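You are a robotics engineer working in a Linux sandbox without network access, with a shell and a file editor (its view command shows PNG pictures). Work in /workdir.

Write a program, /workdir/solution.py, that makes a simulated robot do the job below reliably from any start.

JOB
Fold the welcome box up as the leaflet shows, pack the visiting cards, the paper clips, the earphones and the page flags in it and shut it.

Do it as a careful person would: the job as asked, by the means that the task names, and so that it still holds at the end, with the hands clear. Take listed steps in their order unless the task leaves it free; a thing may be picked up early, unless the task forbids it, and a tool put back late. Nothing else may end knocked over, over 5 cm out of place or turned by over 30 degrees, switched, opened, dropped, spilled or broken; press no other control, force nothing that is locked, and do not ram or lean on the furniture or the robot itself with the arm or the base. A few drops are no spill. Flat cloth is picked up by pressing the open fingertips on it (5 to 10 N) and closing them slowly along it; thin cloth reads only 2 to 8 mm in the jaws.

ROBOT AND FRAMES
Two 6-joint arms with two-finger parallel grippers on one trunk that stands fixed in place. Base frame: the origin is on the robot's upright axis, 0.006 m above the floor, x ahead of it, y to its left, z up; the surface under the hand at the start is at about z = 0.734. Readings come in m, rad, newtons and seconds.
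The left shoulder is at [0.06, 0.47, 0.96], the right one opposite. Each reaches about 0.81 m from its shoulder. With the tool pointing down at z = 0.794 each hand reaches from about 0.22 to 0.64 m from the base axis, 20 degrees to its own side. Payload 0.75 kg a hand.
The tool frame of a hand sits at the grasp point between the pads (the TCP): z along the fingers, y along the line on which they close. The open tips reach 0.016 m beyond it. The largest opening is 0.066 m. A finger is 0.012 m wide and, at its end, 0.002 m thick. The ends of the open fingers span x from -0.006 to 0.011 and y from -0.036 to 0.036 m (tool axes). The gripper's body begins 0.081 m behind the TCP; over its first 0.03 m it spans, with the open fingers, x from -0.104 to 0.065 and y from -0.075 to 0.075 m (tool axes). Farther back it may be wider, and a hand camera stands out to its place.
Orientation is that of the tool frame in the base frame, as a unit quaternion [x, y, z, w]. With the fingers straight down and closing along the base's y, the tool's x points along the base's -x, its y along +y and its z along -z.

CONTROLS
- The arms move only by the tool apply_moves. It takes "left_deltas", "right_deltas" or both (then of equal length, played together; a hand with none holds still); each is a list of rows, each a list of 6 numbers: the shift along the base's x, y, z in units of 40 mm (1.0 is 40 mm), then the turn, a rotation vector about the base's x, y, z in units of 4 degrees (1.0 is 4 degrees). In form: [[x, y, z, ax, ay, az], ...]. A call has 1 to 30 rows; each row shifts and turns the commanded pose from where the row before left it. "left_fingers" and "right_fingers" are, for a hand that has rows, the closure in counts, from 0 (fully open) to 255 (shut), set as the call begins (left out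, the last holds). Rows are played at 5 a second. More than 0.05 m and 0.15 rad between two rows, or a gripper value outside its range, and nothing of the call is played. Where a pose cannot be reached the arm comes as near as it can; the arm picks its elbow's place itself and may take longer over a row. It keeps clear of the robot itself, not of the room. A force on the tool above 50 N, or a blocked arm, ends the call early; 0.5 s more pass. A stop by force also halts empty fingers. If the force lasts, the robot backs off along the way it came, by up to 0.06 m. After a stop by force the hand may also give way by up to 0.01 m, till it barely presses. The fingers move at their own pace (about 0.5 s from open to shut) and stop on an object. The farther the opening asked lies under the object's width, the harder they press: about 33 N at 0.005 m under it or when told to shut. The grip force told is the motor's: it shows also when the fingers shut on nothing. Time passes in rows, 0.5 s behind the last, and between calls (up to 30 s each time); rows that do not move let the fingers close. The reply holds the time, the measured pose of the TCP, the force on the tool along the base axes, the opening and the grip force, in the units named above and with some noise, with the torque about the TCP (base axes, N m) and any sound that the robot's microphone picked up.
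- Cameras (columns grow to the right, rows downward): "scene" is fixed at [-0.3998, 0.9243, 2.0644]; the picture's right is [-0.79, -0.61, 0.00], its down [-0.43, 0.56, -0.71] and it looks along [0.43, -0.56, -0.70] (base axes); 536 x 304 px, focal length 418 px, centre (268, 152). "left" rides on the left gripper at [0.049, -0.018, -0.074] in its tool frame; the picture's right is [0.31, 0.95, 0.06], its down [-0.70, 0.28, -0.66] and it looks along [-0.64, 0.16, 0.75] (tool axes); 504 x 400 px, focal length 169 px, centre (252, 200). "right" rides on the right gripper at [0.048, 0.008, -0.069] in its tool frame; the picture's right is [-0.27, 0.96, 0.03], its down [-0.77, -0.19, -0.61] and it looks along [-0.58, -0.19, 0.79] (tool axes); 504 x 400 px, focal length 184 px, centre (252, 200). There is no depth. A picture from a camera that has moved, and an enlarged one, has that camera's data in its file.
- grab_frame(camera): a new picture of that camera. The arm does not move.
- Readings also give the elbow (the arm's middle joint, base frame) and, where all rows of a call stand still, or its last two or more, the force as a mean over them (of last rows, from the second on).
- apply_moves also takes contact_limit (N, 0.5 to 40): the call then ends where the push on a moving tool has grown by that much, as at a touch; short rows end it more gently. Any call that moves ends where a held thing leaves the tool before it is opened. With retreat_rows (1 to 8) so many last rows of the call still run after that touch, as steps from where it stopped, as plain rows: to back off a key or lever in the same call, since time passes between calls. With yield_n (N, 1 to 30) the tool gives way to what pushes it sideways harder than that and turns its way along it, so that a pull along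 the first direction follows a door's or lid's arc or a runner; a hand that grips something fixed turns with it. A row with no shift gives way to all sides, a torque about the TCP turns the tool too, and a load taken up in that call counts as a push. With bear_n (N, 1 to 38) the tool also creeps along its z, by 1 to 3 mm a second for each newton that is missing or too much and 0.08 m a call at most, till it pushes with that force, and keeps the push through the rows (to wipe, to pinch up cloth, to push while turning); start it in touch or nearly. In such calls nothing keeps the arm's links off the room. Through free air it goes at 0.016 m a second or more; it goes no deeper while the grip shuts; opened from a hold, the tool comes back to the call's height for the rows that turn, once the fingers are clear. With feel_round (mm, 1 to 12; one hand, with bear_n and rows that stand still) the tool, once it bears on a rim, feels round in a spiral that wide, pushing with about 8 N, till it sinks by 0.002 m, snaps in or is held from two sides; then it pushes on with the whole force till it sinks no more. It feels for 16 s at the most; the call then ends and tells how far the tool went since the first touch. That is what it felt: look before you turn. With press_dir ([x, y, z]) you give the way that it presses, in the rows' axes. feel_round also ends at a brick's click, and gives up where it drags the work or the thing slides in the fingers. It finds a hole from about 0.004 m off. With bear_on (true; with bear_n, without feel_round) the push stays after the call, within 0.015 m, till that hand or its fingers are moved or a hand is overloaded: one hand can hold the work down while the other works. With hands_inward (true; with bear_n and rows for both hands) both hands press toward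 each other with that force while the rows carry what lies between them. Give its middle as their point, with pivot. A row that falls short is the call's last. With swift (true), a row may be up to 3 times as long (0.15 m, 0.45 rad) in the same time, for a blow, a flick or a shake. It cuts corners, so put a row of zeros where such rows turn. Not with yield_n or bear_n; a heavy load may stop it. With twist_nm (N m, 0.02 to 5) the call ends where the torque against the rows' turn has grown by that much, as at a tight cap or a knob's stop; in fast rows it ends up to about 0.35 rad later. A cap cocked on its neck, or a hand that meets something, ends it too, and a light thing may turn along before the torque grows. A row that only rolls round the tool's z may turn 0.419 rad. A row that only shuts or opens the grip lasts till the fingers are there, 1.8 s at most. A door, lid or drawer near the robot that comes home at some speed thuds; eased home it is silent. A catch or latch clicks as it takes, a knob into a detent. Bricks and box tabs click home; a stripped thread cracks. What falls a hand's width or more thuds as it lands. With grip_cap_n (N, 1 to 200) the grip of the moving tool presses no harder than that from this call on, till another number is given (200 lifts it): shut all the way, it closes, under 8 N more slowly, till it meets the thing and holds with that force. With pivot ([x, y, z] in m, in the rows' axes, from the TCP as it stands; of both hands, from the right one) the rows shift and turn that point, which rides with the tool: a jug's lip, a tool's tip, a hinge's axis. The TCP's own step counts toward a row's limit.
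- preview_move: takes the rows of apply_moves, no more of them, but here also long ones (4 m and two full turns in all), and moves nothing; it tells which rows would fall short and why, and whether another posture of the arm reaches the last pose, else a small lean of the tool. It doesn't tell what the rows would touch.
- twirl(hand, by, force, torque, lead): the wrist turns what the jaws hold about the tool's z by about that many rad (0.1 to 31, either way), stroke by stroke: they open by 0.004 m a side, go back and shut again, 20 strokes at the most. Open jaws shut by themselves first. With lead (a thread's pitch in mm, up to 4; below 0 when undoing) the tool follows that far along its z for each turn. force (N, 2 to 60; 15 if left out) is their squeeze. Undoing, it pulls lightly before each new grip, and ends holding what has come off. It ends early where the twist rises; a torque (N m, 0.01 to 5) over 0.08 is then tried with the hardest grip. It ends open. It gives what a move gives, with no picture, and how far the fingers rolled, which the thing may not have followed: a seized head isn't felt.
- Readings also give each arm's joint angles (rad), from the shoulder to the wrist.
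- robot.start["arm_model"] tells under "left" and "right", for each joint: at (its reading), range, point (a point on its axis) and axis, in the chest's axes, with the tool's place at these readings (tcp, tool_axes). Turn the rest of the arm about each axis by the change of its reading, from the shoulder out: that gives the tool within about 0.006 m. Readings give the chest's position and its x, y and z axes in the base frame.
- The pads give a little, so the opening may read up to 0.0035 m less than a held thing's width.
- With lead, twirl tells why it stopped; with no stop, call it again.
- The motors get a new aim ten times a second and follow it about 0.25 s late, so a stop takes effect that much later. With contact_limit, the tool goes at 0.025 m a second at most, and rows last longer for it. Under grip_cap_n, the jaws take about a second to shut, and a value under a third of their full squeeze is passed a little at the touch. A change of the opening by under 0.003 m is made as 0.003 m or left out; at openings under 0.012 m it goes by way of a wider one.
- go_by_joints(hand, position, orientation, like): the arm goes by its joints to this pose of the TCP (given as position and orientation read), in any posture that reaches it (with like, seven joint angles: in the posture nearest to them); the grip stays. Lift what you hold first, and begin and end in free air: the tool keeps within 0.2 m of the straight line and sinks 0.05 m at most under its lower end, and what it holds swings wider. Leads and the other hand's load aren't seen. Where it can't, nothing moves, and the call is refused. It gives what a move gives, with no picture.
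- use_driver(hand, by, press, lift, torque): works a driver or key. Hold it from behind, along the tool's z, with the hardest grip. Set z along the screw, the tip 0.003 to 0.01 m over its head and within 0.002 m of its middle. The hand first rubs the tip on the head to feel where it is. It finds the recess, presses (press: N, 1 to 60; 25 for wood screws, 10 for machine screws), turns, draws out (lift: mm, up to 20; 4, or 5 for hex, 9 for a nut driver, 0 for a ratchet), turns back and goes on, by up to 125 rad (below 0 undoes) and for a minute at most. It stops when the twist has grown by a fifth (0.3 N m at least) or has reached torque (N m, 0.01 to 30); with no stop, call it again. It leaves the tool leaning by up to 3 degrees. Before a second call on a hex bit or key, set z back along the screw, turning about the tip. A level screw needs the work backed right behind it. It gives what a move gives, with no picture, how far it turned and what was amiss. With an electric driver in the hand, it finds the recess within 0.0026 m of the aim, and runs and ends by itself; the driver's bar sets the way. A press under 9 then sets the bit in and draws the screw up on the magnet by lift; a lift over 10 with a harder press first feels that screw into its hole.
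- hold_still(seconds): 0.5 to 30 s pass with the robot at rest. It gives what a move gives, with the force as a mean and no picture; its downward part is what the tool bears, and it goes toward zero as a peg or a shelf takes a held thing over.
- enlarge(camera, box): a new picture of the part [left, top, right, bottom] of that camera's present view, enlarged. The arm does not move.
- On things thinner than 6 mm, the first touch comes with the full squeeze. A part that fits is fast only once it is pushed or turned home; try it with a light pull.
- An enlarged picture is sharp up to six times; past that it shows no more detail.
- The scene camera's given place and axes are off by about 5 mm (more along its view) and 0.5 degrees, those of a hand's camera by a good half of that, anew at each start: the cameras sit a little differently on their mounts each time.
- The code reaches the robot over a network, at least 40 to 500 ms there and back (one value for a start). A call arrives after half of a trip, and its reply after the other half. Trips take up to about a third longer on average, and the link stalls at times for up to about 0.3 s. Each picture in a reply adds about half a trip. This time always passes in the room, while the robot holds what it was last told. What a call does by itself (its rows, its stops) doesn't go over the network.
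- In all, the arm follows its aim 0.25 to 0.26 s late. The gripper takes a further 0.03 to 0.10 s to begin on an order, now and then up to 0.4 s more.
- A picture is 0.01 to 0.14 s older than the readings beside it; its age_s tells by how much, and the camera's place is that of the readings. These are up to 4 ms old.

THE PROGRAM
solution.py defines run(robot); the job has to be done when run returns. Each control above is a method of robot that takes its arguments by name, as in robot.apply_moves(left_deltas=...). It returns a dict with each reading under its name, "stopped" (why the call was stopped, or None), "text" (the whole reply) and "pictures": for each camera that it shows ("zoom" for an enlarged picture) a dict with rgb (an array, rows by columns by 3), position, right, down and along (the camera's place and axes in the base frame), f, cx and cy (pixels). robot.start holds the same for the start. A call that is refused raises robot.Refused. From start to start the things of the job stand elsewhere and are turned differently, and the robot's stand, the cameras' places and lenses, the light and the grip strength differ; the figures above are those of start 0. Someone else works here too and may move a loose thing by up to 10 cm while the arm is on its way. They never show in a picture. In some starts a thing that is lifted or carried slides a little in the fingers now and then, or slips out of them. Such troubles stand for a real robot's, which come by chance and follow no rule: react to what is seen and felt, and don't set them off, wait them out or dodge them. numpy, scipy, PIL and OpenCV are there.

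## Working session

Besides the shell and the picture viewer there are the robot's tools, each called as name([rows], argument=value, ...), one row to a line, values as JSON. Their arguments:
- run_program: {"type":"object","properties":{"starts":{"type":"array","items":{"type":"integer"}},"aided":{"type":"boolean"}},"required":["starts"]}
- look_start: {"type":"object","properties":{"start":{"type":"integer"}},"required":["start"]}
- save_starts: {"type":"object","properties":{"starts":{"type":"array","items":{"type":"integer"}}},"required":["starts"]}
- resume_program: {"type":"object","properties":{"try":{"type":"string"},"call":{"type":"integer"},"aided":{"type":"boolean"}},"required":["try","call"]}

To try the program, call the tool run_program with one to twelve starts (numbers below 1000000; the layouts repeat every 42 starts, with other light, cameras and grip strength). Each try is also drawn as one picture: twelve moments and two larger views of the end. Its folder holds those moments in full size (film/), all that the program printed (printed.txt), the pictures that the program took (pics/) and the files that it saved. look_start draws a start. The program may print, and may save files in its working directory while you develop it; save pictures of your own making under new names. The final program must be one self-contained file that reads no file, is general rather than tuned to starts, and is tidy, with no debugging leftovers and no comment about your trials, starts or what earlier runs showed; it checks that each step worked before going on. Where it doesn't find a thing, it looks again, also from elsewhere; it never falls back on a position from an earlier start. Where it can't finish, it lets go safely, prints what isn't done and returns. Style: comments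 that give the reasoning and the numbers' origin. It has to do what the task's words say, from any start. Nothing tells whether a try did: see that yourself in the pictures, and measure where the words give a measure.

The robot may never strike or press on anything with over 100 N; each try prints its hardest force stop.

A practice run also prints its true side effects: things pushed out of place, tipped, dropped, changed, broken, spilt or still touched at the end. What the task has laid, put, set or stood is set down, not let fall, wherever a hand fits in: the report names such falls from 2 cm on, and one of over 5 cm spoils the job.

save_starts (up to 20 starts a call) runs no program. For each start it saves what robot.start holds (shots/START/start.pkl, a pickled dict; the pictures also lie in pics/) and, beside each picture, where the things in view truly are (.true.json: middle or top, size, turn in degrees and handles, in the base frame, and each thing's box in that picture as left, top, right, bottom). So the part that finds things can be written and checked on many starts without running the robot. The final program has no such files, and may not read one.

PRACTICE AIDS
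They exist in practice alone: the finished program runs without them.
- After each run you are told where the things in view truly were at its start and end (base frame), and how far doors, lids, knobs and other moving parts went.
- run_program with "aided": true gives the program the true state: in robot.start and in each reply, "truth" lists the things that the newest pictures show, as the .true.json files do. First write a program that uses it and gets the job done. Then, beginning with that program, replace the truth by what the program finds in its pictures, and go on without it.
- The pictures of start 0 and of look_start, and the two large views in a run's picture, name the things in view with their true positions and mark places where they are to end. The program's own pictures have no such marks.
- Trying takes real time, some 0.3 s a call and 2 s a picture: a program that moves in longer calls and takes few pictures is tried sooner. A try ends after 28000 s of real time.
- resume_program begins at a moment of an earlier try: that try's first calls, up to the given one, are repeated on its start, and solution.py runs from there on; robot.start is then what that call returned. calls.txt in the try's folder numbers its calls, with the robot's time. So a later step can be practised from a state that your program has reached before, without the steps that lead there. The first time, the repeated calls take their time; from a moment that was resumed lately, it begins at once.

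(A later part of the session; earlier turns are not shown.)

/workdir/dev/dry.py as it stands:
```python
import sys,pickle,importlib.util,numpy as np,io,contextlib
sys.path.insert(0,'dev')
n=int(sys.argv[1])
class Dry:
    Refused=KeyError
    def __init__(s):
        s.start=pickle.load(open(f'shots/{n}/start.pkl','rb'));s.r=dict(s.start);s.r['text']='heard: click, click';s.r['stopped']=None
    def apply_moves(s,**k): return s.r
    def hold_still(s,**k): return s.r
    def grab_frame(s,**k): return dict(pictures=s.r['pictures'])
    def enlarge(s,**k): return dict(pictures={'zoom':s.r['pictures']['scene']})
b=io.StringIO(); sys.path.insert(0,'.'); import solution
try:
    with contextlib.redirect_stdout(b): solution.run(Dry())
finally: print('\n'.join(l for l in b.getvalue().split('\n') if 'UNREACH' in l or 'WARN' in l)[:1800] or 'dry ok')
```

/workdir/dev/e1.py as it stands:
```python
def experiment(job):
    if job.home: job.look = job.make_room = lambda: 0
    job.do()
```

```bash
cd /workdir && wc -l src/*.py dev/harness.py && cat mk.sh
```

```text
   420 src/a_motion.py
   350 src/b_vision.py
   114 src/c_eyes.py
   672 src/d_fold.py
   236 src/e_pack.py
     4 src/f_main.py
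   175 dev/harness.py
  1971 total
# usage: mk.sh start  |  mk.sh start run call [start run call ...]   builds solution.py from src + harness + dev/e1.py
python3 - "$@" <<'P'
import sys,pickle,glob
a=sys.argv[1:]
st=[(pickle.load(open('runs/%s_start%s/state.pkl'%(r,n),'rb'))[0][int(c)],int(c)) for n,r,c in zip(a[::3],a[1::3],a[2::3])]
open('solution.py','w').write(''.join(open(f).read() for f in sorted(glob.glob('src/*.py')))+'STATE=%r\n'%st+open('dev/harness.py').read()+open('dev/e1.py').read())
P
python3 dev/dry.py $(($1 % 42)) 2>&1 | tail -n 14 | cut -c1-200
```

```bash
cd /workdir && cat src/e_pack.py
```

```text
# ======================================================================== packing

# The hand as boxes in tool axes, from the pictures: the fingers' middle, their rail and the two cameras.
BULK = np.array([[(-20, -20, -35), (23, 20, -25)], [(-18, -75, -98), (20, 75, -72)],
                 [(38, -30, -105), (72, 30, -65)], [(-112, -23, -135), (-36, 23, -95)]])
# The hand may lean about the line on which its jaws close: the pack stays level.
GRIPS = [tool(heading, lean) for heading in (0, 180) for lean in range(-24, 25, 6)]
PADS, PAD_HEIGHT = (2.0, 0.0, 10.0), 12 * EZ      # the fingertips end 6 mm over the table
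# The packs lie in one layer, in two rows. The jaws close across the rows, and at the height of the rim a
# finger is 20 mm thick: that sets how near the back and the front wall a pack's face can be put.
ROWS = ('visiting cards', 'page flags'), ('earphones', 'paper clips')
ROW_FACES = {1: 56.0, -1: -52.0}
# A pack's place: on the far (+1) or near `side` of the x where its row's packs meet, at the back (+1) or front `end`.
Slot = namedtuple('Slot', 'name seam side end')


def discomfort(arm, frame, axes, obstacles):
    """How badly a grip at `frame` suits an arm; from about 1 on, a joint is at its end or the hand touches something."""
    axes = frame.axes @ axes
    tcp = frame.to_base(PAD_HEIGHT) - axes @ PADS
    # The robot's platform ends at x = 185, 80 mm over the table. The leaflet slopes back from x = 570 or
    # farther, and no pack lies more than 50 mm behind its foot.
    x, y, z = frame.origin
    room = [(185, 80), *[(max(570, x - 50) + 0.73 * up, up) for up in (90, 120, 150)]]
    points = (np.vstack([obstacles, [(ahead, y + aside, z + up) for ahead, up in room for aside in range(-120, 121, 20)]]) - tcp) @ axes
    gap = np.maximum(BULK[:, None, 0] - points, points - BULK[:, None, 1]).max(2).min()
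    return strain(arm.side, tcp + 40 * EZ, axes) + (max(20 - gap, 0) / 25) ** 3 + axes[2, 0] ** 2


class Packer:
    def __init__(self, rig, eyes):
        self.rig, self.eyes, self.views, self.guesses = rig, eyes, [], {}
        self.slots, self.empty, self.fetched, self.pushed = [], [], {}, set()

    def survey(self, names, across=350):
        """Looks over the table on both sides, and lists for each pack where it may be, the likeliest place first."""
        self.views = []
        for arm in self.rig.arms:
            for ahead in (140, 40, -60):
                self.eyes.visit(arm, (180, -8 * (ahead > 0), 0.1 * (350 - across)), (ahead, across, 250))
                self.views.append(self.eyes.view(arm))
            self.eyes.park(arm)
        for name in names:
            seen = [find_pack([view], name, Frame([view.place[0] + 110, across * view.arm.side, self.rig.frame.origin[2]]), (170, 260, 90), 15000)
                    for view in self.views]
            self.guesses[name] = sorted([pack for pack in seen if pack.score > 0.3], key=lambda pack: -pack.score)

    def plan(self, pack, goals):
        """The arm, the grip and the goal (either way round) that suit best, after their discomfort."""
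        box = self.rig.frame.to_base(folded(self.eyes.angles, RIM_MARKS)[0, ::3])
        options = []
        for arm in self.rig.arms:
            for axes in GRIPS:
                taking = discomfort(arm, pack.frame, axes, box)
                options += [(taking + discomfort(arm, goal, axes, box), arm, axes, goal)
                            for either in goals if taking < 4 for goal in (either, either.moved(0, 0, 180))]
        return min(options, key=lambda option: option[0], default=(99.0, None, None, None))

    def take(self, name, goals):
        """Picks a pack up; gives the arm, its grip and the goal that it has chosen."""
        sweeps = [350, 120, 420]
        for _ in range(12):
            if not self.guesses[name]:
                if not sweeps:
                    break
                self.survey([name], sweeps.pop(0))
                continue
            guess = self.guesses[name].pop(0)
            cost, arm, axes, goal = self.plan(guess, goals)
            if cost > 4:
                continue
            for other in self.rig.arms:
                if other is not arm and abs(other.tcp[1]) < 300:
                    self.eyes.park(other)
            # Close up it is seen more finely, but in the hand's shadow: so look from two heights.
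            views = []
            for height in (150, 90):
                arm.swing(axes, PAD_HEIGHT - height * axes[:, 2], PADS, guess.frame, WIDE)
                views.append(self.eyes.view(arm))
            pack = find_pack(views, name, guess.frame, (20, 20, 20), 1000)
            # It may have been moved even between these looks.
            latest = find_pack(views[1:], name, pack.frame, (4, 4, 4), 100)
            if latest.score > 0.22 and pack.score > max(0.35, 0.7 * latest.score):
                if self.grasp(arm, pack, axes):
                    self.guesses[name] = [pack]
                    return arm, axes, goal
            else:
                pack = max((find_pack([view], name, guess.frame, (130, 130, 90), 12000) for view in views), key=lambda pack: pack.score)
            if pack.score > 0.35:
                self.guesses[name].insert(0, pack)
            arm.nudge(60 * EZ)
        raise Trouble('the %s could not be picked up' % name)

    def grasp(self, arm, pack, axes):
        """Grips a pack by its sides; tells whether the jaws have stopped at its width."""
        arm.go(axes, PAD_HEIGHT + 28 * EZ, tip=PADS, frame=pack.frame, opening=pack.size[1] + 16)
        arm.settle(1.2)
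        arm.nudge(-28 * EZ, step=5)
        if arm.lag()[2] > -6:       # else a finger stands on the pack
            arm.grip(6)     # a light carton may crack at twice that, and it weighs under 1 N
            if abs(arm.opening - pack.size[1]) < 6:
                return True
        arm.release()
        arm.nudge(80 * EZ)
        return False

    def carry(self, arm, width, over, down, aim_anew):
        """Takes a gripped pack along the aims `over`, then `down`, and lets go; tells whether it stayed in the fingers."""
        def held():
            return arm.laden and arm.opening > width - 8

        start = arm.aim()
        lifted = start._replace(point=np.append(start.point[:2], over[0].point[2]))
        legs = [lambda: arm.follow([lifted], 10), lambda: arm.swing(over[0].axes, over[0].point, PADS), lambda: arm.follow(over, 15),
                aim_anew, lambda: arm.follow([over[-1], down[0]], 15), lambda: arm.settle(1.2), lambda: arm.follow(down, 4)]
        try:
            while legs and held():
                legs.pop(0)()
        except Trouble:
            if held():      # it must not be let go in the air, so it is put back
                path = [start, lifted, *over]
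                for aim in path[np.argmin([norm(aim.point - arm.where()) for aim in path])::-1]:
                    arm.swing(aim.axes, aim.point, PADS)
                raise
        arrived = held()
        arm.release(arm.opening + 4)
        arm.nudge(25 * EZ, step=5)
        if len(legs) < 5:
            arm.follow(over[np.argmin([norm(aim.point - arm.where()) for aim in over])::-1], 20)
        arm.nudge(max(120 - arm.where()[2], 0) * EZ)
        self.eyes.park(arm)
        return arrived

    def move(self, name, goals, way=None):
        """Brings a pack to one of some goals, unless it slips out of the fingers.

        `way` leads into the box: it gives the places of the pack's foot through free air, each with
        the hand's lean toward its own side, and then those on the way down.
        """
        arm, axes, goal = self.take(name, goals)
        pack, box = self.guesses[name][0], self.rig.frame
        spot, axes = box.from_base(goal.origin), box.tool_from_base(goal.axes @ axes)
        over, down = way(arm, pack) if way else ([(spot + 42 * EZ, 0)], [spot + 42 * EZ, spot - 2 * EZ])
        over = [Aim(foot + PAD_HEIGHT, turn(EX, -lean * arm.side * box.hand) @ axes, PADS) for foot, lean in over]
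        down = [Aim(foot + PAD_HEIGHT, axes, PADS) for foot in down]
        # The box may have been shifted while the pack was fetched.
        if self.carry(arm, pack.size[1], over, down, lambda: way and self.eyes.track([self.eyes.view(arm)], ['back wall'])):
            self.guesses[name] = [pack._replace(frame=goal)]

    def clear(self, zones):
        """Sets aside every pack that lies in one of these convex zones of the table."""
        def gap(frame, size):
            corners = frame.to_base([(x, y, 0) * size / 2 for x in (-1, 0, 1) for y in (-1, 0, 1)])
            return -max(cv2.pointPolygonTest(zone, corner[:2], True) for zone in zones for corner in corners)

        for _ in range(8):
            self.survey(PACKS)
            in_the_way = [found[0] for found in self.guesses.values() if found and gap(found[0].frame, found[0].size) < 25]
            if not in_the_way:
                return
            pack = in_the_way[0]
            side, masks = np.sign(pack.frame.origin[1]), [view.table() for view in self.views]
            # Bare table under the pack and under the open fingers beside it.
            patch = np.array([(x, y, 0) for x in np.linspace(-0.5, 0.5, 15) for y in np.linspace(-0.5, 0.5, 15)]) * (pack.size + [30, 40, 0])
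            spots = []
            for spot in (Frame([x, side * y, pack.frame.origin[2]], yaw) for x in range(340, 621, 20) for y in range(290, 431, 20) for yaw in (0, 90)):
                bare = np.max([sample(mask, view.pixels(spot.to_base(patch))[None]) for view, mask in zip(self.views, masks)], axis=0).mean()
                spots.append((20 * (1 - bare) + max(40 - gap(spot, pack.size), 0) / 8 + norm(spot.origin - pack.frame.origin) / 1000, spot))
            spots.sort(key=lambda spot: spot[0])
            self.move(pack.name, [spot for cost, spot in spots[:8] if cost < spots[0][0] + 0.3])

    def place_in(self, slot, size):
        """The middle of a pack's foot in its slot, in the box's frame."""
        return np.array([slot.seam + slot.side * (size[0] / 2 + 1), ROW_FACES[slot.end] - slot.end * size[1] / 2, CARD])

    def goal_in(self, slot, size):
        return Frame(self.rig.frame.to_base(self.place_in(slot, size)), self.rig.frame.yaw)

    def arrange(self):
        """Gives each pack its slot, the back row first, in the arrangement that suits the arms best."""
        self.survey(PACKS)
        for name in PACKS:
            for across in until(lambda: self.guesses[name], (420, 250, 120), 'the %s are not to be seen' % name):
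                self.survey([name], across)
        packs, options = {name: found[0] for name, found in self.guesses.items()}, []
        for rows, *sides in product((ROWS, ROWS[::-1]), (1, -1), (1, -1)):
            slots = []
            for (long, short), side, end in zip(rows, sides, (1, -1)):
                seam = side * (packs[short].size[0] - packs[long].size[0]) / 2
                slots += [Slot(long, seam, side, end), Slot(short, seam, -side, end)]
            options.append((sum(self.plan(packs[slot.name], [self.goal_in(slot, packs[slot.name].size)])[0] for slot in slots), slots))
        return min(options)[1]

    def put_in(self, slot):
        """Fetches a pack and lowers it into its slot."""
        def way(arm, pack):
            x, y, floor = self.place_in(slot, pack.size)
            wide = x + 5 * slot.side        # it comes down clear of its neighbour
            if slot.end > 0:
                down = [(wide, y - 15, 62), (wide, y - 5, 10), (x, y, floor + 3), (x, y, floor - 2)]
            else:
                # The finger's sloping back slides down the front wall.
                down = [(wide, y - 7, 62), (wide, y - 6, 24), (wide, y - 2, 12), (x, y, floor + 3), (x, y, floor - 2)]
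            over = [((wide, down[0][1] - 20, 100), 5)]
            if arm.side == self.rig.frame.hand:
                # The back hand comes over the lid; so high up, it reaches far enough only with a lean.
                top = folded(self.eyes.angles, RIM_MARKS)[0, :, 2].max() + 30
                over = [((wide, 260, top), 0), ((wide, 60, top), 22), ((wide, -15, top - 40), 20), ((wide, min(down[0][1], 0), 110), 6)]
            self.fetched[slot] = pack.size
            return over, down

        self.pushed.discard(slot)
        self.move(slot.name, [self.goal_in(slot, PACKS[slot.name])], way)

    def push_back(self, arm, slot):
        """Pushes a pack of the back row 13 mm on, squarely with both fingertips, so that a finger fits between the rows."""
        size, axes = self.fetched[slot], tool(270, 0, -20)
        x, face, _ = self.place_in(slot, size) - size[1] / 2 * EY
        arm.swing(axes, (x, face - 15, 100), FOREMOST, opening=size[0] - 25)
        arm.go(axes, (x, face - 12, 12), tip=FOREMOST, step=15)
        arm.settle()
        arm.go(axes, (x, face + 13, 12), tip=FOREMOST, step=3)
        arm.go(axes, (x, face - 5, 15), (x, face - 15, 100), tip=FOREMOST, step=15)
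        self.pushed.add(slot)

    def take_stock(self, views):
        """Notes the slots whose packs are not seen in the box, in their place or elsewhere; tells whether all are in."""
        def is_in(slot):
            searches = (self.goal_in(slot, PACKS[slot.name]), (25, 25, 25), 1000), (Frame(self.rig.frame.to_base(CARD * EZ)), (65, 55, 90), 6000)
            # A pack scores 0.5 or more; the shadows between the others score up to 0.35.
            return any(find_pack([view], slot.name, *where).score > 0.42 for where in searches for view in views)

        self.empty = [slot for slot in self.slots if not (slot in self.fetched and is_in(slot))]
        return not self.empty
```

```bash
cd /workdir && cat src/b_vision.py
```

```text
# ======================================================================== the blank
# The box's frame: origin on the table under the middle of the base, +y toward the lid, +x away from the robot.

CARD = 3.0      # thickness
# A panel of the flat blank hangs on `parent` by a crease that lies `crease` mm out along `out`.
# The outlines are measured from pictures of the blank, rectified to the table.
Panel = namedtuple('Panel', 'parent out crease outline')


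def both_halves(*half):
    return [*half, *[(-x, y) for x, y in half[::-1]]]


def blank():
    panels = {
        'base': Panel(None, -EY, -81.5, both_halves((86.5, -81.6), (86.5, 81.5))),
        'front wall': Panel('base', -EY, 81.6, both_halves((88.5, -130.9), (88.5, -81.6))),
        'wall top': Panel('front wall', -EY, 130.9, both_halves((84.0, -137.4), (84.0, -130.9))),
        'inner wall': Panel('wall top', -EY, 137.4, both_halves((81.0, -184.3), (84.0, -137.4))),
        'back wall': Panel('base', EY, 81.5, both_halves((86.7, 81.5), (86.7, 130.6))),
        'lid': Panel('back wall', EY, 130.6, both_halves((82.8, 130.6), (82.8, 283.5))),
        'flap': Panel('lid', EY, 283.5, both_halves((77.0, 283.5), (65.2, 325.5)))}
    paired = {
        'side': Panel('base', EX, 86.5, [(86.5, -79), (135.8, -79), (135.8, 79), (86.5, 79)]),
        'front ear': Panel('side', -EY, 78.0, [(90.2, -78), (90.2, -138), (123.5, -138), (133.8, -118), (133.8, -78)]),
        'back ear': Panel('side', EY, 78.0, [(90.2, 78), (90.2, 134.7), (123.5, 134.7), (133.8, 114.7), (133.8, 78)]),
        'tab': Panel('inner wall', -EY, 184.3, [(30, -184.3), (32, -187.3), (62.5, -187.3), (65.5, -184.3)]),
        'wing': Panel('lid', EX, 82.0, [(82, 137.5), (90, 139), (98, 144.7), (107.3, 154.6), (115.2, 166.5),
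                                        (123.3, 183), (123.3, 262), (82, 278.4)])}
    for name, (parent, out, crease, outline) in paired.items():
        for side in (1, -1):      # far and near
            panels[name, side] = Panel((parent, side) if parent in paired else parent, out * [side, 1, 1], crease,
                                       [(side * x, y) for x, y in outline])
    return {name: panel._replace(outline=np.pad(panel.outline, ((0, 0), (0, 1)))) for name, panel in panels.items()}


def rim_of(outline, step=5.0):
    """Points along a convex outline, and the way out of it at each."""
    points, normals = [], []
    for a, b in zip(outline, np.roll(outline, -1, axis=0)):
        count, normal = int(norm(b - a) / step), unit(np.cross(b - a, EZ))
        points += [a + (b - a) * (i + 0.5) / count for i in range(count)]
        normals += [normal * np.sign(normal @ (a - outline.mean(0)))] * count
    return np.array(points), np.array(normals)


def face_of(outline, step=15.0):
    """A grid of points inside an outline."""
    grid = [(x, y, 0.0) for x in np.arange(-135 + step / 2, 135, step) for y in np.arange(-178, 325, step)]
    return np.reshape([p for p in grid if cv2.pointPolygonTest(np.float32(outline[:, :2]), p[:2], False) > 0], (-1, 3))


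BLANK = blank()
RIMS = {name: rim_of(panel.outline) for name, panel in BLANK.items()}
FACES = {name: face_of(panel.outline) for name, panel in BLANK.items()}


def folded(angles, points):
    """Where each panel's points get to when the creases are bent by `angles`; z counts from the card's middle."""
    poses = {None: (np.eye(3), CARD / 2 * EZ)}
    for name, panel in BLANK.items():
        axes, origin = poses[panel.parent]
        if angles.get(name):
            bend, pivot = turn(np.cross(panel.out, EZ), angles[name]), panel.crease * panel.out
            axes, origin = axes @ bend, origin + axes @ (pivot - bend @ pivot)
        poses[name] = axes, origin
    return np.concatenate([own @ poses[name][0].T + poses[name][1] for name, own in points.items()], axis=-2)


# ======================================================================== seeing

def white_of(picture):
    """A camera's colour cast: the table and the walls are nearly grey, and they are the palest things in view."""
    colours = picture['rgb'].reshape(-1, 3) + 3.0
    white = np.median(colours[colours.min(1) >= np.percentile(colours.min(1), 75)], axis=0)
    return white / white[1]


class View:
    """A picture, freed of its colour cast, and the true place of its camera."""

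    def __init__(self, picture, white, arm=None):
        self.colour = cv2.GaussianBlur(np.float32((picture['rgb'] + 3.0) / white), (0, 0), 0.7)
        self.colour /= np.percentile(self.colour[..., 0], 85)       # the table, or the card, comes to about 1
        self.focal, self.centre = picture['f'], np.array([picture['cx'], picture['cy']]) - 0.5
        (self.place, self.axes), self.arm = camera_pose(picture), arm
        if arm:
            axes = self.axes @ arm.mount[1].T
            self.q = joint_angles(arm.side, self.place - axes @ arm.mount[0], axes)
            self.correct()

    def correct(self):
        (tcp, axes), mount, seat = self.arm.true_pose(self.q), self.arm.mount, self.arm.seat
        self.place, self.axes = tcp + axes @ (mount[0] + seat[:3]), axes @ spin(seat[3:]) @ mount[1]

    def depth(self, points):
        return (points - self.place) @ self.axes[:, 2]

    def pixels(self, points):
        seen = (points - self.place) @ self.axes
        return self.centre + self.focal * seen[..., :2] / np.maximum(seen[..., 2:], 1.0)

    def card(self):
        """+1 where the picture shows brown card, -1 where it shows something else, 0 where it is dark (an arm)."""
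        red, green, blue = np.log(cv2.GaussianBlur(self.colour, (0, 0), 1.0)).transpose(2, 0, 1)
        # Against the table, the card has 9 to 21 % more red than green and 16 to 46 % more green than blue.
        brown = (red - blue > 0.17) & (red - green > 0.03) & (red - green < 0.4)
        return np.float32(np.where(brown, 1.0 * (red > -1.0), -1.0 * (red > -0.75)))

    def cuts(self):
        """From 0 to 1, how much each pixel looks like a cut edge of the card, with its dark and light flutes."""
        contrast = cv2.morphologyEx(np.log(self.colour[..., 2]), cv2.MORPH_GRADIENT, np.ones((3, 3)))
        # The black arms also make sharp edges; unlike the flutes, they are dark over more than a few pixels.
        arms = cv2.dilate(cv2.erode(np.uint8(self.colour[..., 0] < 0.3), np.ones((4, 4))), np.ones((11, 11)))
        return np.float32((contrast / 0.35).clip(0, 1) * (cv2.dilate(self.card(), np.ones((5, 5))) > 0) * (arms == 0))

    def table(self):
        """1 where the picture shows bare table: grey, light and even."""
        colour = np.log(cv2.GaussianBlur(self.colour, (0, 0), 1.5))
        steps = cv2.morphologyEx(colour[..., 1], cv2.MORPH_GRADIENT, np.ones((5, 5)))
        return np.float32((np.ptp(colour, axis=2) < 0.15) & (colour[..., 1] > -0.75) & (steps < 0.08))


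def sample(image, pixels):
    """The image at a 2-D array of pixels; 0 outside it."""
    return cv2.remap(image, np.float32(np.clip(pixels, -9, 9999)), None, cv2.INTER_LINEAR)


def search(score, middle, span, count=4000):
    """The best place within middle +- span, by ever finer random trials round the best so far."""
    rng, span = np.random.default_rng(0), np.array(span, float)
    trials = middle + span * rng.uniform(-1, 1, (count, len(span)))
    jitter = span / count ** (1 / np.count_nonzero(span))
    for kept in (40, 20, 10):
        best = trials[np.argsort(-score(trials))[:kept]]
        trials = np.vstack([best, best.repeat(1000 // kept, axis=0) + jitter * rng.normal(size=(1000, len(span)))])
        trials, jitter = np.clip(trials, middle - span, middle + span), jitter / 2
    scores = score(trials)
    return trials[scores.argmax()], scores.max()


def placed(points, poses):
    """Points (or one set for each pose) laid at each of some level poses (x, y, yaw)."""
    x, y, yaw = poses.T[:3, :, None]
    u, v, z = np.moveaxis(points, -1, 0)
    return np.stack(np.broadcast_arrays(x + cos(yaw) * u - sin(yaw) * v, y + sin(yaw) * u + cos(yaw) * v, z), axis=-1)


def locate_box(views, frame, angles, span, count=4000):
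    """Roughly, the frame in which the box covers most card and least else, and the net share that is card."""
    points, masks = folded(angles, FACES), [view.card() for view in views]

    def score(poses):
        laid = frame.to_base(placed(points, poses))
        return sum(sample(mask, view.pixels(laid)).mean(1) for view, mask in zip(views, masks)) / len(views)

    pose, share = search(score, ZERO, span, count)
    return frame.moved(*pose), share


def silhouette(view, rim):
    """1 where the box should be in a picture; `rim` begins with its rim points on both faces of the card."""
    covered = np.zeros(view.colour.shape[:2], np.float32)
    for own in np.split(rim[:2], np.cumsum([len(points) for points, _ in RIMS.values()])[:-1], axis=1):
        in_front = own[view.depth(own) > 30]
        if len(in_front):
            cv2.fillConvexPoly(covered, cv2.convexHull(np.int32(np.round(view.pixels(in_front)))), 1.0)
    return covered


def card_edges(view, rim, reach):
    """Looks across the box's expected silhouette for the step from card to table.

    `rim` holds each rim point on the card's upper and lower face, a little along the edge and a little inward.
    Gives which points were found, on which face, where in the picture, and the picture's way across the edge.
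    """
    upper, lower, ahead, inward = view.pixels(rim)
    along = (ahead - upper) / np.maximum(norm(ahead - upper, axis=1), 1e-9)[:, None]
    across = along[:, ::-1] * [1, -1]
    across *= np.sign(((upper - inward) * across).sum(1))[:, None]
    face = (((lower - upper) * across).sum(1) > 0).astype(int)
    expected, in_front = np.where(face[:, None], lower, upper), view.depth(rim[0]) > 30
    free = np.flatnonzero(in_front & (sample(silhouette(view, rim), (expected + 2.5 * across)[None])[0] < 0.5))
    # Profiles in half pixels, with 3 pixels more at each end to judge the colours on both sides.
    # A dark background is an arm more often than the floor, so it is trusted only once the fit is close.
    darkest, reach = 0.33 * (reach > 4), np.clip(reach * view.focal / view.depth(rim[0, free]), 2, 40)[:, None]
    offsets = np.arange(-43, 43.1, 0.5)
    profile = sum(sample(view.colour, (expected + k * along)[free, None] + offsets[:, None] * across[free, None]) for k in (-1, 0, 1)) / 3
    brown, light = np.log((profile[..., 0] + 0.01) / (profile[..., 2] + 0.01)), ndimage.minimum_filter1d(profile[..., 0], 13)
    slope = ndimage.gaussian_filter1d(profile[..., 2] - profile[..., 0], 1.5, order=1)
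    inside, outside = np.roll(brown, 6, axis=1), np.roll(brown, -6, axis=1)
    fitting = (inside - outside > 0.15) & (inside > 0.17) & (inside < 1.0) & (outside < 0.2) & (light > darkest) & (abs(offsets) <= reach)
    merit = slope * fitting * np.exp(-0.5 * (offsets / reach) ** 2)
    rows = np.flatnonzero(merit.max(1) > 0.004)
    peak, found = merit[rows].argmax(1), free[rows]
    before, top, after = (slope[rows, peak + k] for k in (-1, 0, 1))
    offset = offsets[peak] + 0.5 * np.clip((before - after) / (2 * (before - 2 * top + after) - 1e-9), -1, 1)
    return found, face[found], expected[found] + offset[:, None] * across[found], across[found]


# The rim points as card_edges() wants them.
RIM_MARKS = {name: np.array([points + CARD / 2 * EZ, points - CARD / 2 * EZ, points + CARD / 2 * EZ + np.cross(EZ, normals),
                             points + CARD / 2 * EZ - normals]) for name, (points, normals) in RIMS.items()}
Fit = namedtuple('Fit', 'shift swing angles covariance points share')


def fit_box(views, frame, angles, spread, loose=(), reaches=(12, 8, 5, 3, 2)):
    """Fits the box's silhouette to some pictures: its shift and turn (rad) in `frame`, and the `loose` creases.

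    `spread` is how far each of these may be expected to be off.
    """
    spread = np.array(spread, float)

    def bent(x):
        return {**angles, **{name: angles.get(name, 0) + more for name, more in zip(loose, x[6:])}}

    def rim(x):
        return frame.to_base(folded(bent(x), RIM_MARKS) @ spin(x[3:6]).T + x[:3])

    def misses(x):
        """How far each edge point that was found lies from the silhouette, in mm."""
        marks = rim(x)
        return np.concatenate([((view.pixels(marks[face, found]) - seen) * across).sum(1) * view.depth(marks[0, found]) / view.focal
                               for view, (found, face, seen, across) in zip(views, edges)])

    x = np.zeros(len(spread))
    for reach in reaches:
        edges = [card_edges(view, rim(x), reach) for view in views]
        slopes = np.transpose([(misses(x + step) - misses(x)) / step.sum() for step in np.diag(spread / 1000)])
        for _ in range(3):      # Gauss-Newton steps in which far-off points count for little
            miss = misses(x)
            weighted = slopes.T / ((reach / 4) ** 2 + miss ** 2)
            covariance = np.linalg.inv(weighted @ slopes + np.diag(spread ** -2))
            x = x - covariance @ (weighted @ miss + x / spread ** 2)
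    near = abs(misses(x)) < 1.5
    return Fit(x[:3], x[3:6], bent(x), covariance, near.sum(), near.sum() / max(len(near), 1))


def scan_creases(views, frame, angles, names):
    """Three distinct bends of one crease, or of two in a row, at which the cut edges of what hangs on them are seen best."""
    hanging, steps = [names[0]], np.arange(-8.0, 116.0, 2 * len(names))
    for other, panel in BLANK.items():
        if panel.parent in hanging:
            hanging.append(other)
    free = {name: RIMS[name][0][RIMS[name][1] @ BLANK[name].out > -0.9] for name in hanging}
    trials = np.array(list(product(steps, repeat=len(names))))
    edges = np.array([folded({**angles, **dict(zip(names, trial))}, free) for trial in trials])
    scores = sum((sample(view.cuts(), view.pixels(frame.to_base(edges))) ** 2).mean(1) for view in views) * (edges[..., 2].min(1) > -2)
    for _ in range(3):
        best = trials[scores.argmax()]
        scores = scores - (abs(trials - best).max(1) < 15)
        yield dict(zip(names, best))


def card_covered(views, frame, angles):
    """How many more pixels of card than of other things the box's silhouette covers."""
    rim = frame.to_base(folded(angles, RIM_MARKS))
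    return sum((view.card() * silhouette(view, rim)).sum() for view in views)


# The four packs' sizes along and across the jaws, and their heights; each is up to 9 % larger or smaller.
PACKS = {'visiting cards': (92.0, 56.5, 20.0), 'page flags': (45.0, 55.0, 18.0),
         'earphones': (69.5, 49.5, 22.5), 'paper clips': (62.5, 42.0, 20.5)}
# A pack as it is seen: `frame` lies under its middle.
Pack = namedtuple('Pack', 'name frame size score')


def print_pattern(name, x, y):
    """The two lines of print on a pack's top, blurred; x and y count from its middle, in parts of its size.

    Their places and weights are measured from pictures of the packs, rectified to their tops.
    """
    u, v = (y, x) if name == 'page flags' else (x, y)
    half, weight = {'visiting cards': (0.32, 0.75), 'page flags': (0.36, 0.7), 'earphones': (0.36, 0.5), 'paper clips': (0.35, 0.6)}[name]
    lines = (0.2, 0.42, 1.0), (-0.205, half, weight)
    pattern = sum(weight * np.exp(-0.5 * ((v - middle) / 0.07) ** 2) * ((half - abs(u)) / 0.1 + 0.5).clip(0, 1) for middle, half, weight in lines)
    return np.float32((pattern - pattern.mean()) / pattern.std())


def pack_looks(view, name, distance):
    """Three images: where a pack's colour is, one that steps down by 1 at its rim, and one in which its print stands out."""
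    red, green, blue = colour = np.log(view.colour).transpose(2, 0, 1)
    darkest, lightest, white, scale = colour.min(0), colour.max(0), name == 'visiting cards', view.focal / distance
    likeness = {'visiting cards': np.minimum(darkest + 1.0, 0.3 + darkest - lightest) / 0.1, 'page flags': (green - red) / 0.4,
                'earphones': np.minimum((-0.45 - lightest) / 0.5, (0.5 + darkest - lightest) / 0.15),
                'paper clips': (red - green - 0.25) / 0.5}[name].clip(0, 1)
    # A line of print is under 14 mm high, and blurred by 2 mm its letters run together.
    line = np.ones([int(7 * scale) * 2 + 3] * 2)
    ink = cv2.GaussianBlur(cv2.morphologyEx(-darkest if white else darkest / 2, cv2.MORPH_TOPHAT, line), (0, 0), 2 * scale)
    # In shadow the white pack is as grey as the table, and only some 10 % lighter than its own sides.
    return cv2.morphologyEx(likeness, cv2.MORPH_CLOSE, line), darkest / 0.1 if white else likeness, ink


def print_match(covariance, variance, colour):
    """The correlation with the print, allowing for a grain of 1.5 %, as far as it lies on the right colour."""
    return covariance / np.sqrt(abs(variance) + 0.015 ** 2) * (colour / 0.7).clip(0, 1)


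def scan_for_print(looks, name, frame, span):
    """Tries every place within +- `span` of `frame` in steps of 2 mm and 12 degrees; gives the best."""
    size, best = np.array(PACKS[name]), []
    pattern = print_pattern(name, *np.meshgrid(*[np.arange(-int(0.23 * side), int(0.23 * side) + 1) * 2 / side for side in size[:2]]))
    window = pattern.shape[::-1]
    for yaw in range(0, 180, 12):
        x, y = (np.arange(-half, half, 2.0) for half in abs(turn(EZ, yaw)[:2, :2]) @ span + size[:2] / 2)
        points, scores = placed(np.dstack(np.meshgrid(x, y, size[2])), np.array([(0, 0, yaw)])), 0
        for view, colour, _, ink in looks:
            pixels = view.pixels(frame.to_base(points))
            colour, ink = sample(colour, pixels), sample(ink, pixels)
            covariance = np.maximum(*[cv2.filter2D(ink, -1, either / pattern.size) for either in (pattern, pattern[::-1, ::-1])])
            scores = scores + print_match(covariance, cv2.blur(ink ** 2, window) - cv2.blur(ink, window) ** 2, cv2.blur(colour, window))
        scores = np.where((abs(points[..., :2]) <= span).all(2), scores, -9)
        best.append((scores.max(), *points.reshape(-1, 3)[scores.argmax(), :2], yaw))
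    return frame.moved(*max(best)[1:])


def find_pack(views, name, frame, span):
    """The likeliest place of a pack near `frame`: it has its print on top, and its colour ends at all four sides.

    Blocks of the same colours lie about, but they are smaller and carry no print.
    """
    size, looks = np.array(PACKS[name]), [(view, *pack_looks(view, name, view.place[2] - frame.origin[2])) for view in views]
    frame, out = scan_for_print(looks, name, frame, span), np.repeat([EX, EY, -EX, -EY], 6, axis=0)
    rim = (out + np.tile(np.linspace(-0.8, 0.8, 6), 4)[:, None] * np.cross(EZ, out)) / 2
    top = np.array([(x, y, 1.0) for x in np.linspace(-0.46, 0.46, 16) for y in np.linspace(-0.42, 0.42, 14)])
    pattern = print_pattern(name, top[:, 0], top[:, 1])

    def evidence(poses, view, colour, steps, ink):
        def at(image, points):
            return sample(image, view.pixels(frame.to_base(placed(points, poses))))

        sizes = size * np.insert(poses[:, None, 3:], 2, 1, axis=2)
        foot, ink = placed(rim * sizes, poses), at(ink, top * sizes)
        # Where the camera sees a side face, the colour ends at the foot; white sides are as grey as the table.
        facing = ((frame.from_base(view.place) - foot) * (placed(rim * sizes + out, poses) - foot)).sum(2, keepdims=True) > 0
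        edge = rim * sizes + size[2] * EZ * ((name == 'visiting cards') | ~facing)
        # The offset of 99 makes a step that reaches outside the picture count as none.
        ends = np.mean([(at(steps + 99, edge - margin * out) - at(steps - 99, edge + margin * out) - 198).clip(0, 1) for margin in (1, 3)], axis=(0, 2))
        covariance = np.maximum(ink @ pattern, ink @ pattern[::-1]) / len(top)
        return print_match(covariance, ink.var(1), at(colour, top[::5] * sizes).mean(1)) * (0.5 + 0.5 * ends)

    def score(poses):
        return np.mean([evidence(poses, *look) for look in looks], axis=0)

    # The scan may have taken a side face for one of the lines, which puts it up to 26 mm off.
    rough, _ = search(score, [0, 0, 0, 1, 1], (26, 26, 8, 0, 0), 1500)
    best, merit = search(score, rough, (3, 3, 4, 0.12, 0.12), 500)
    return Pack(name, frame.moved(*best[:3]), size * [*best[3:], 1], merit)
```

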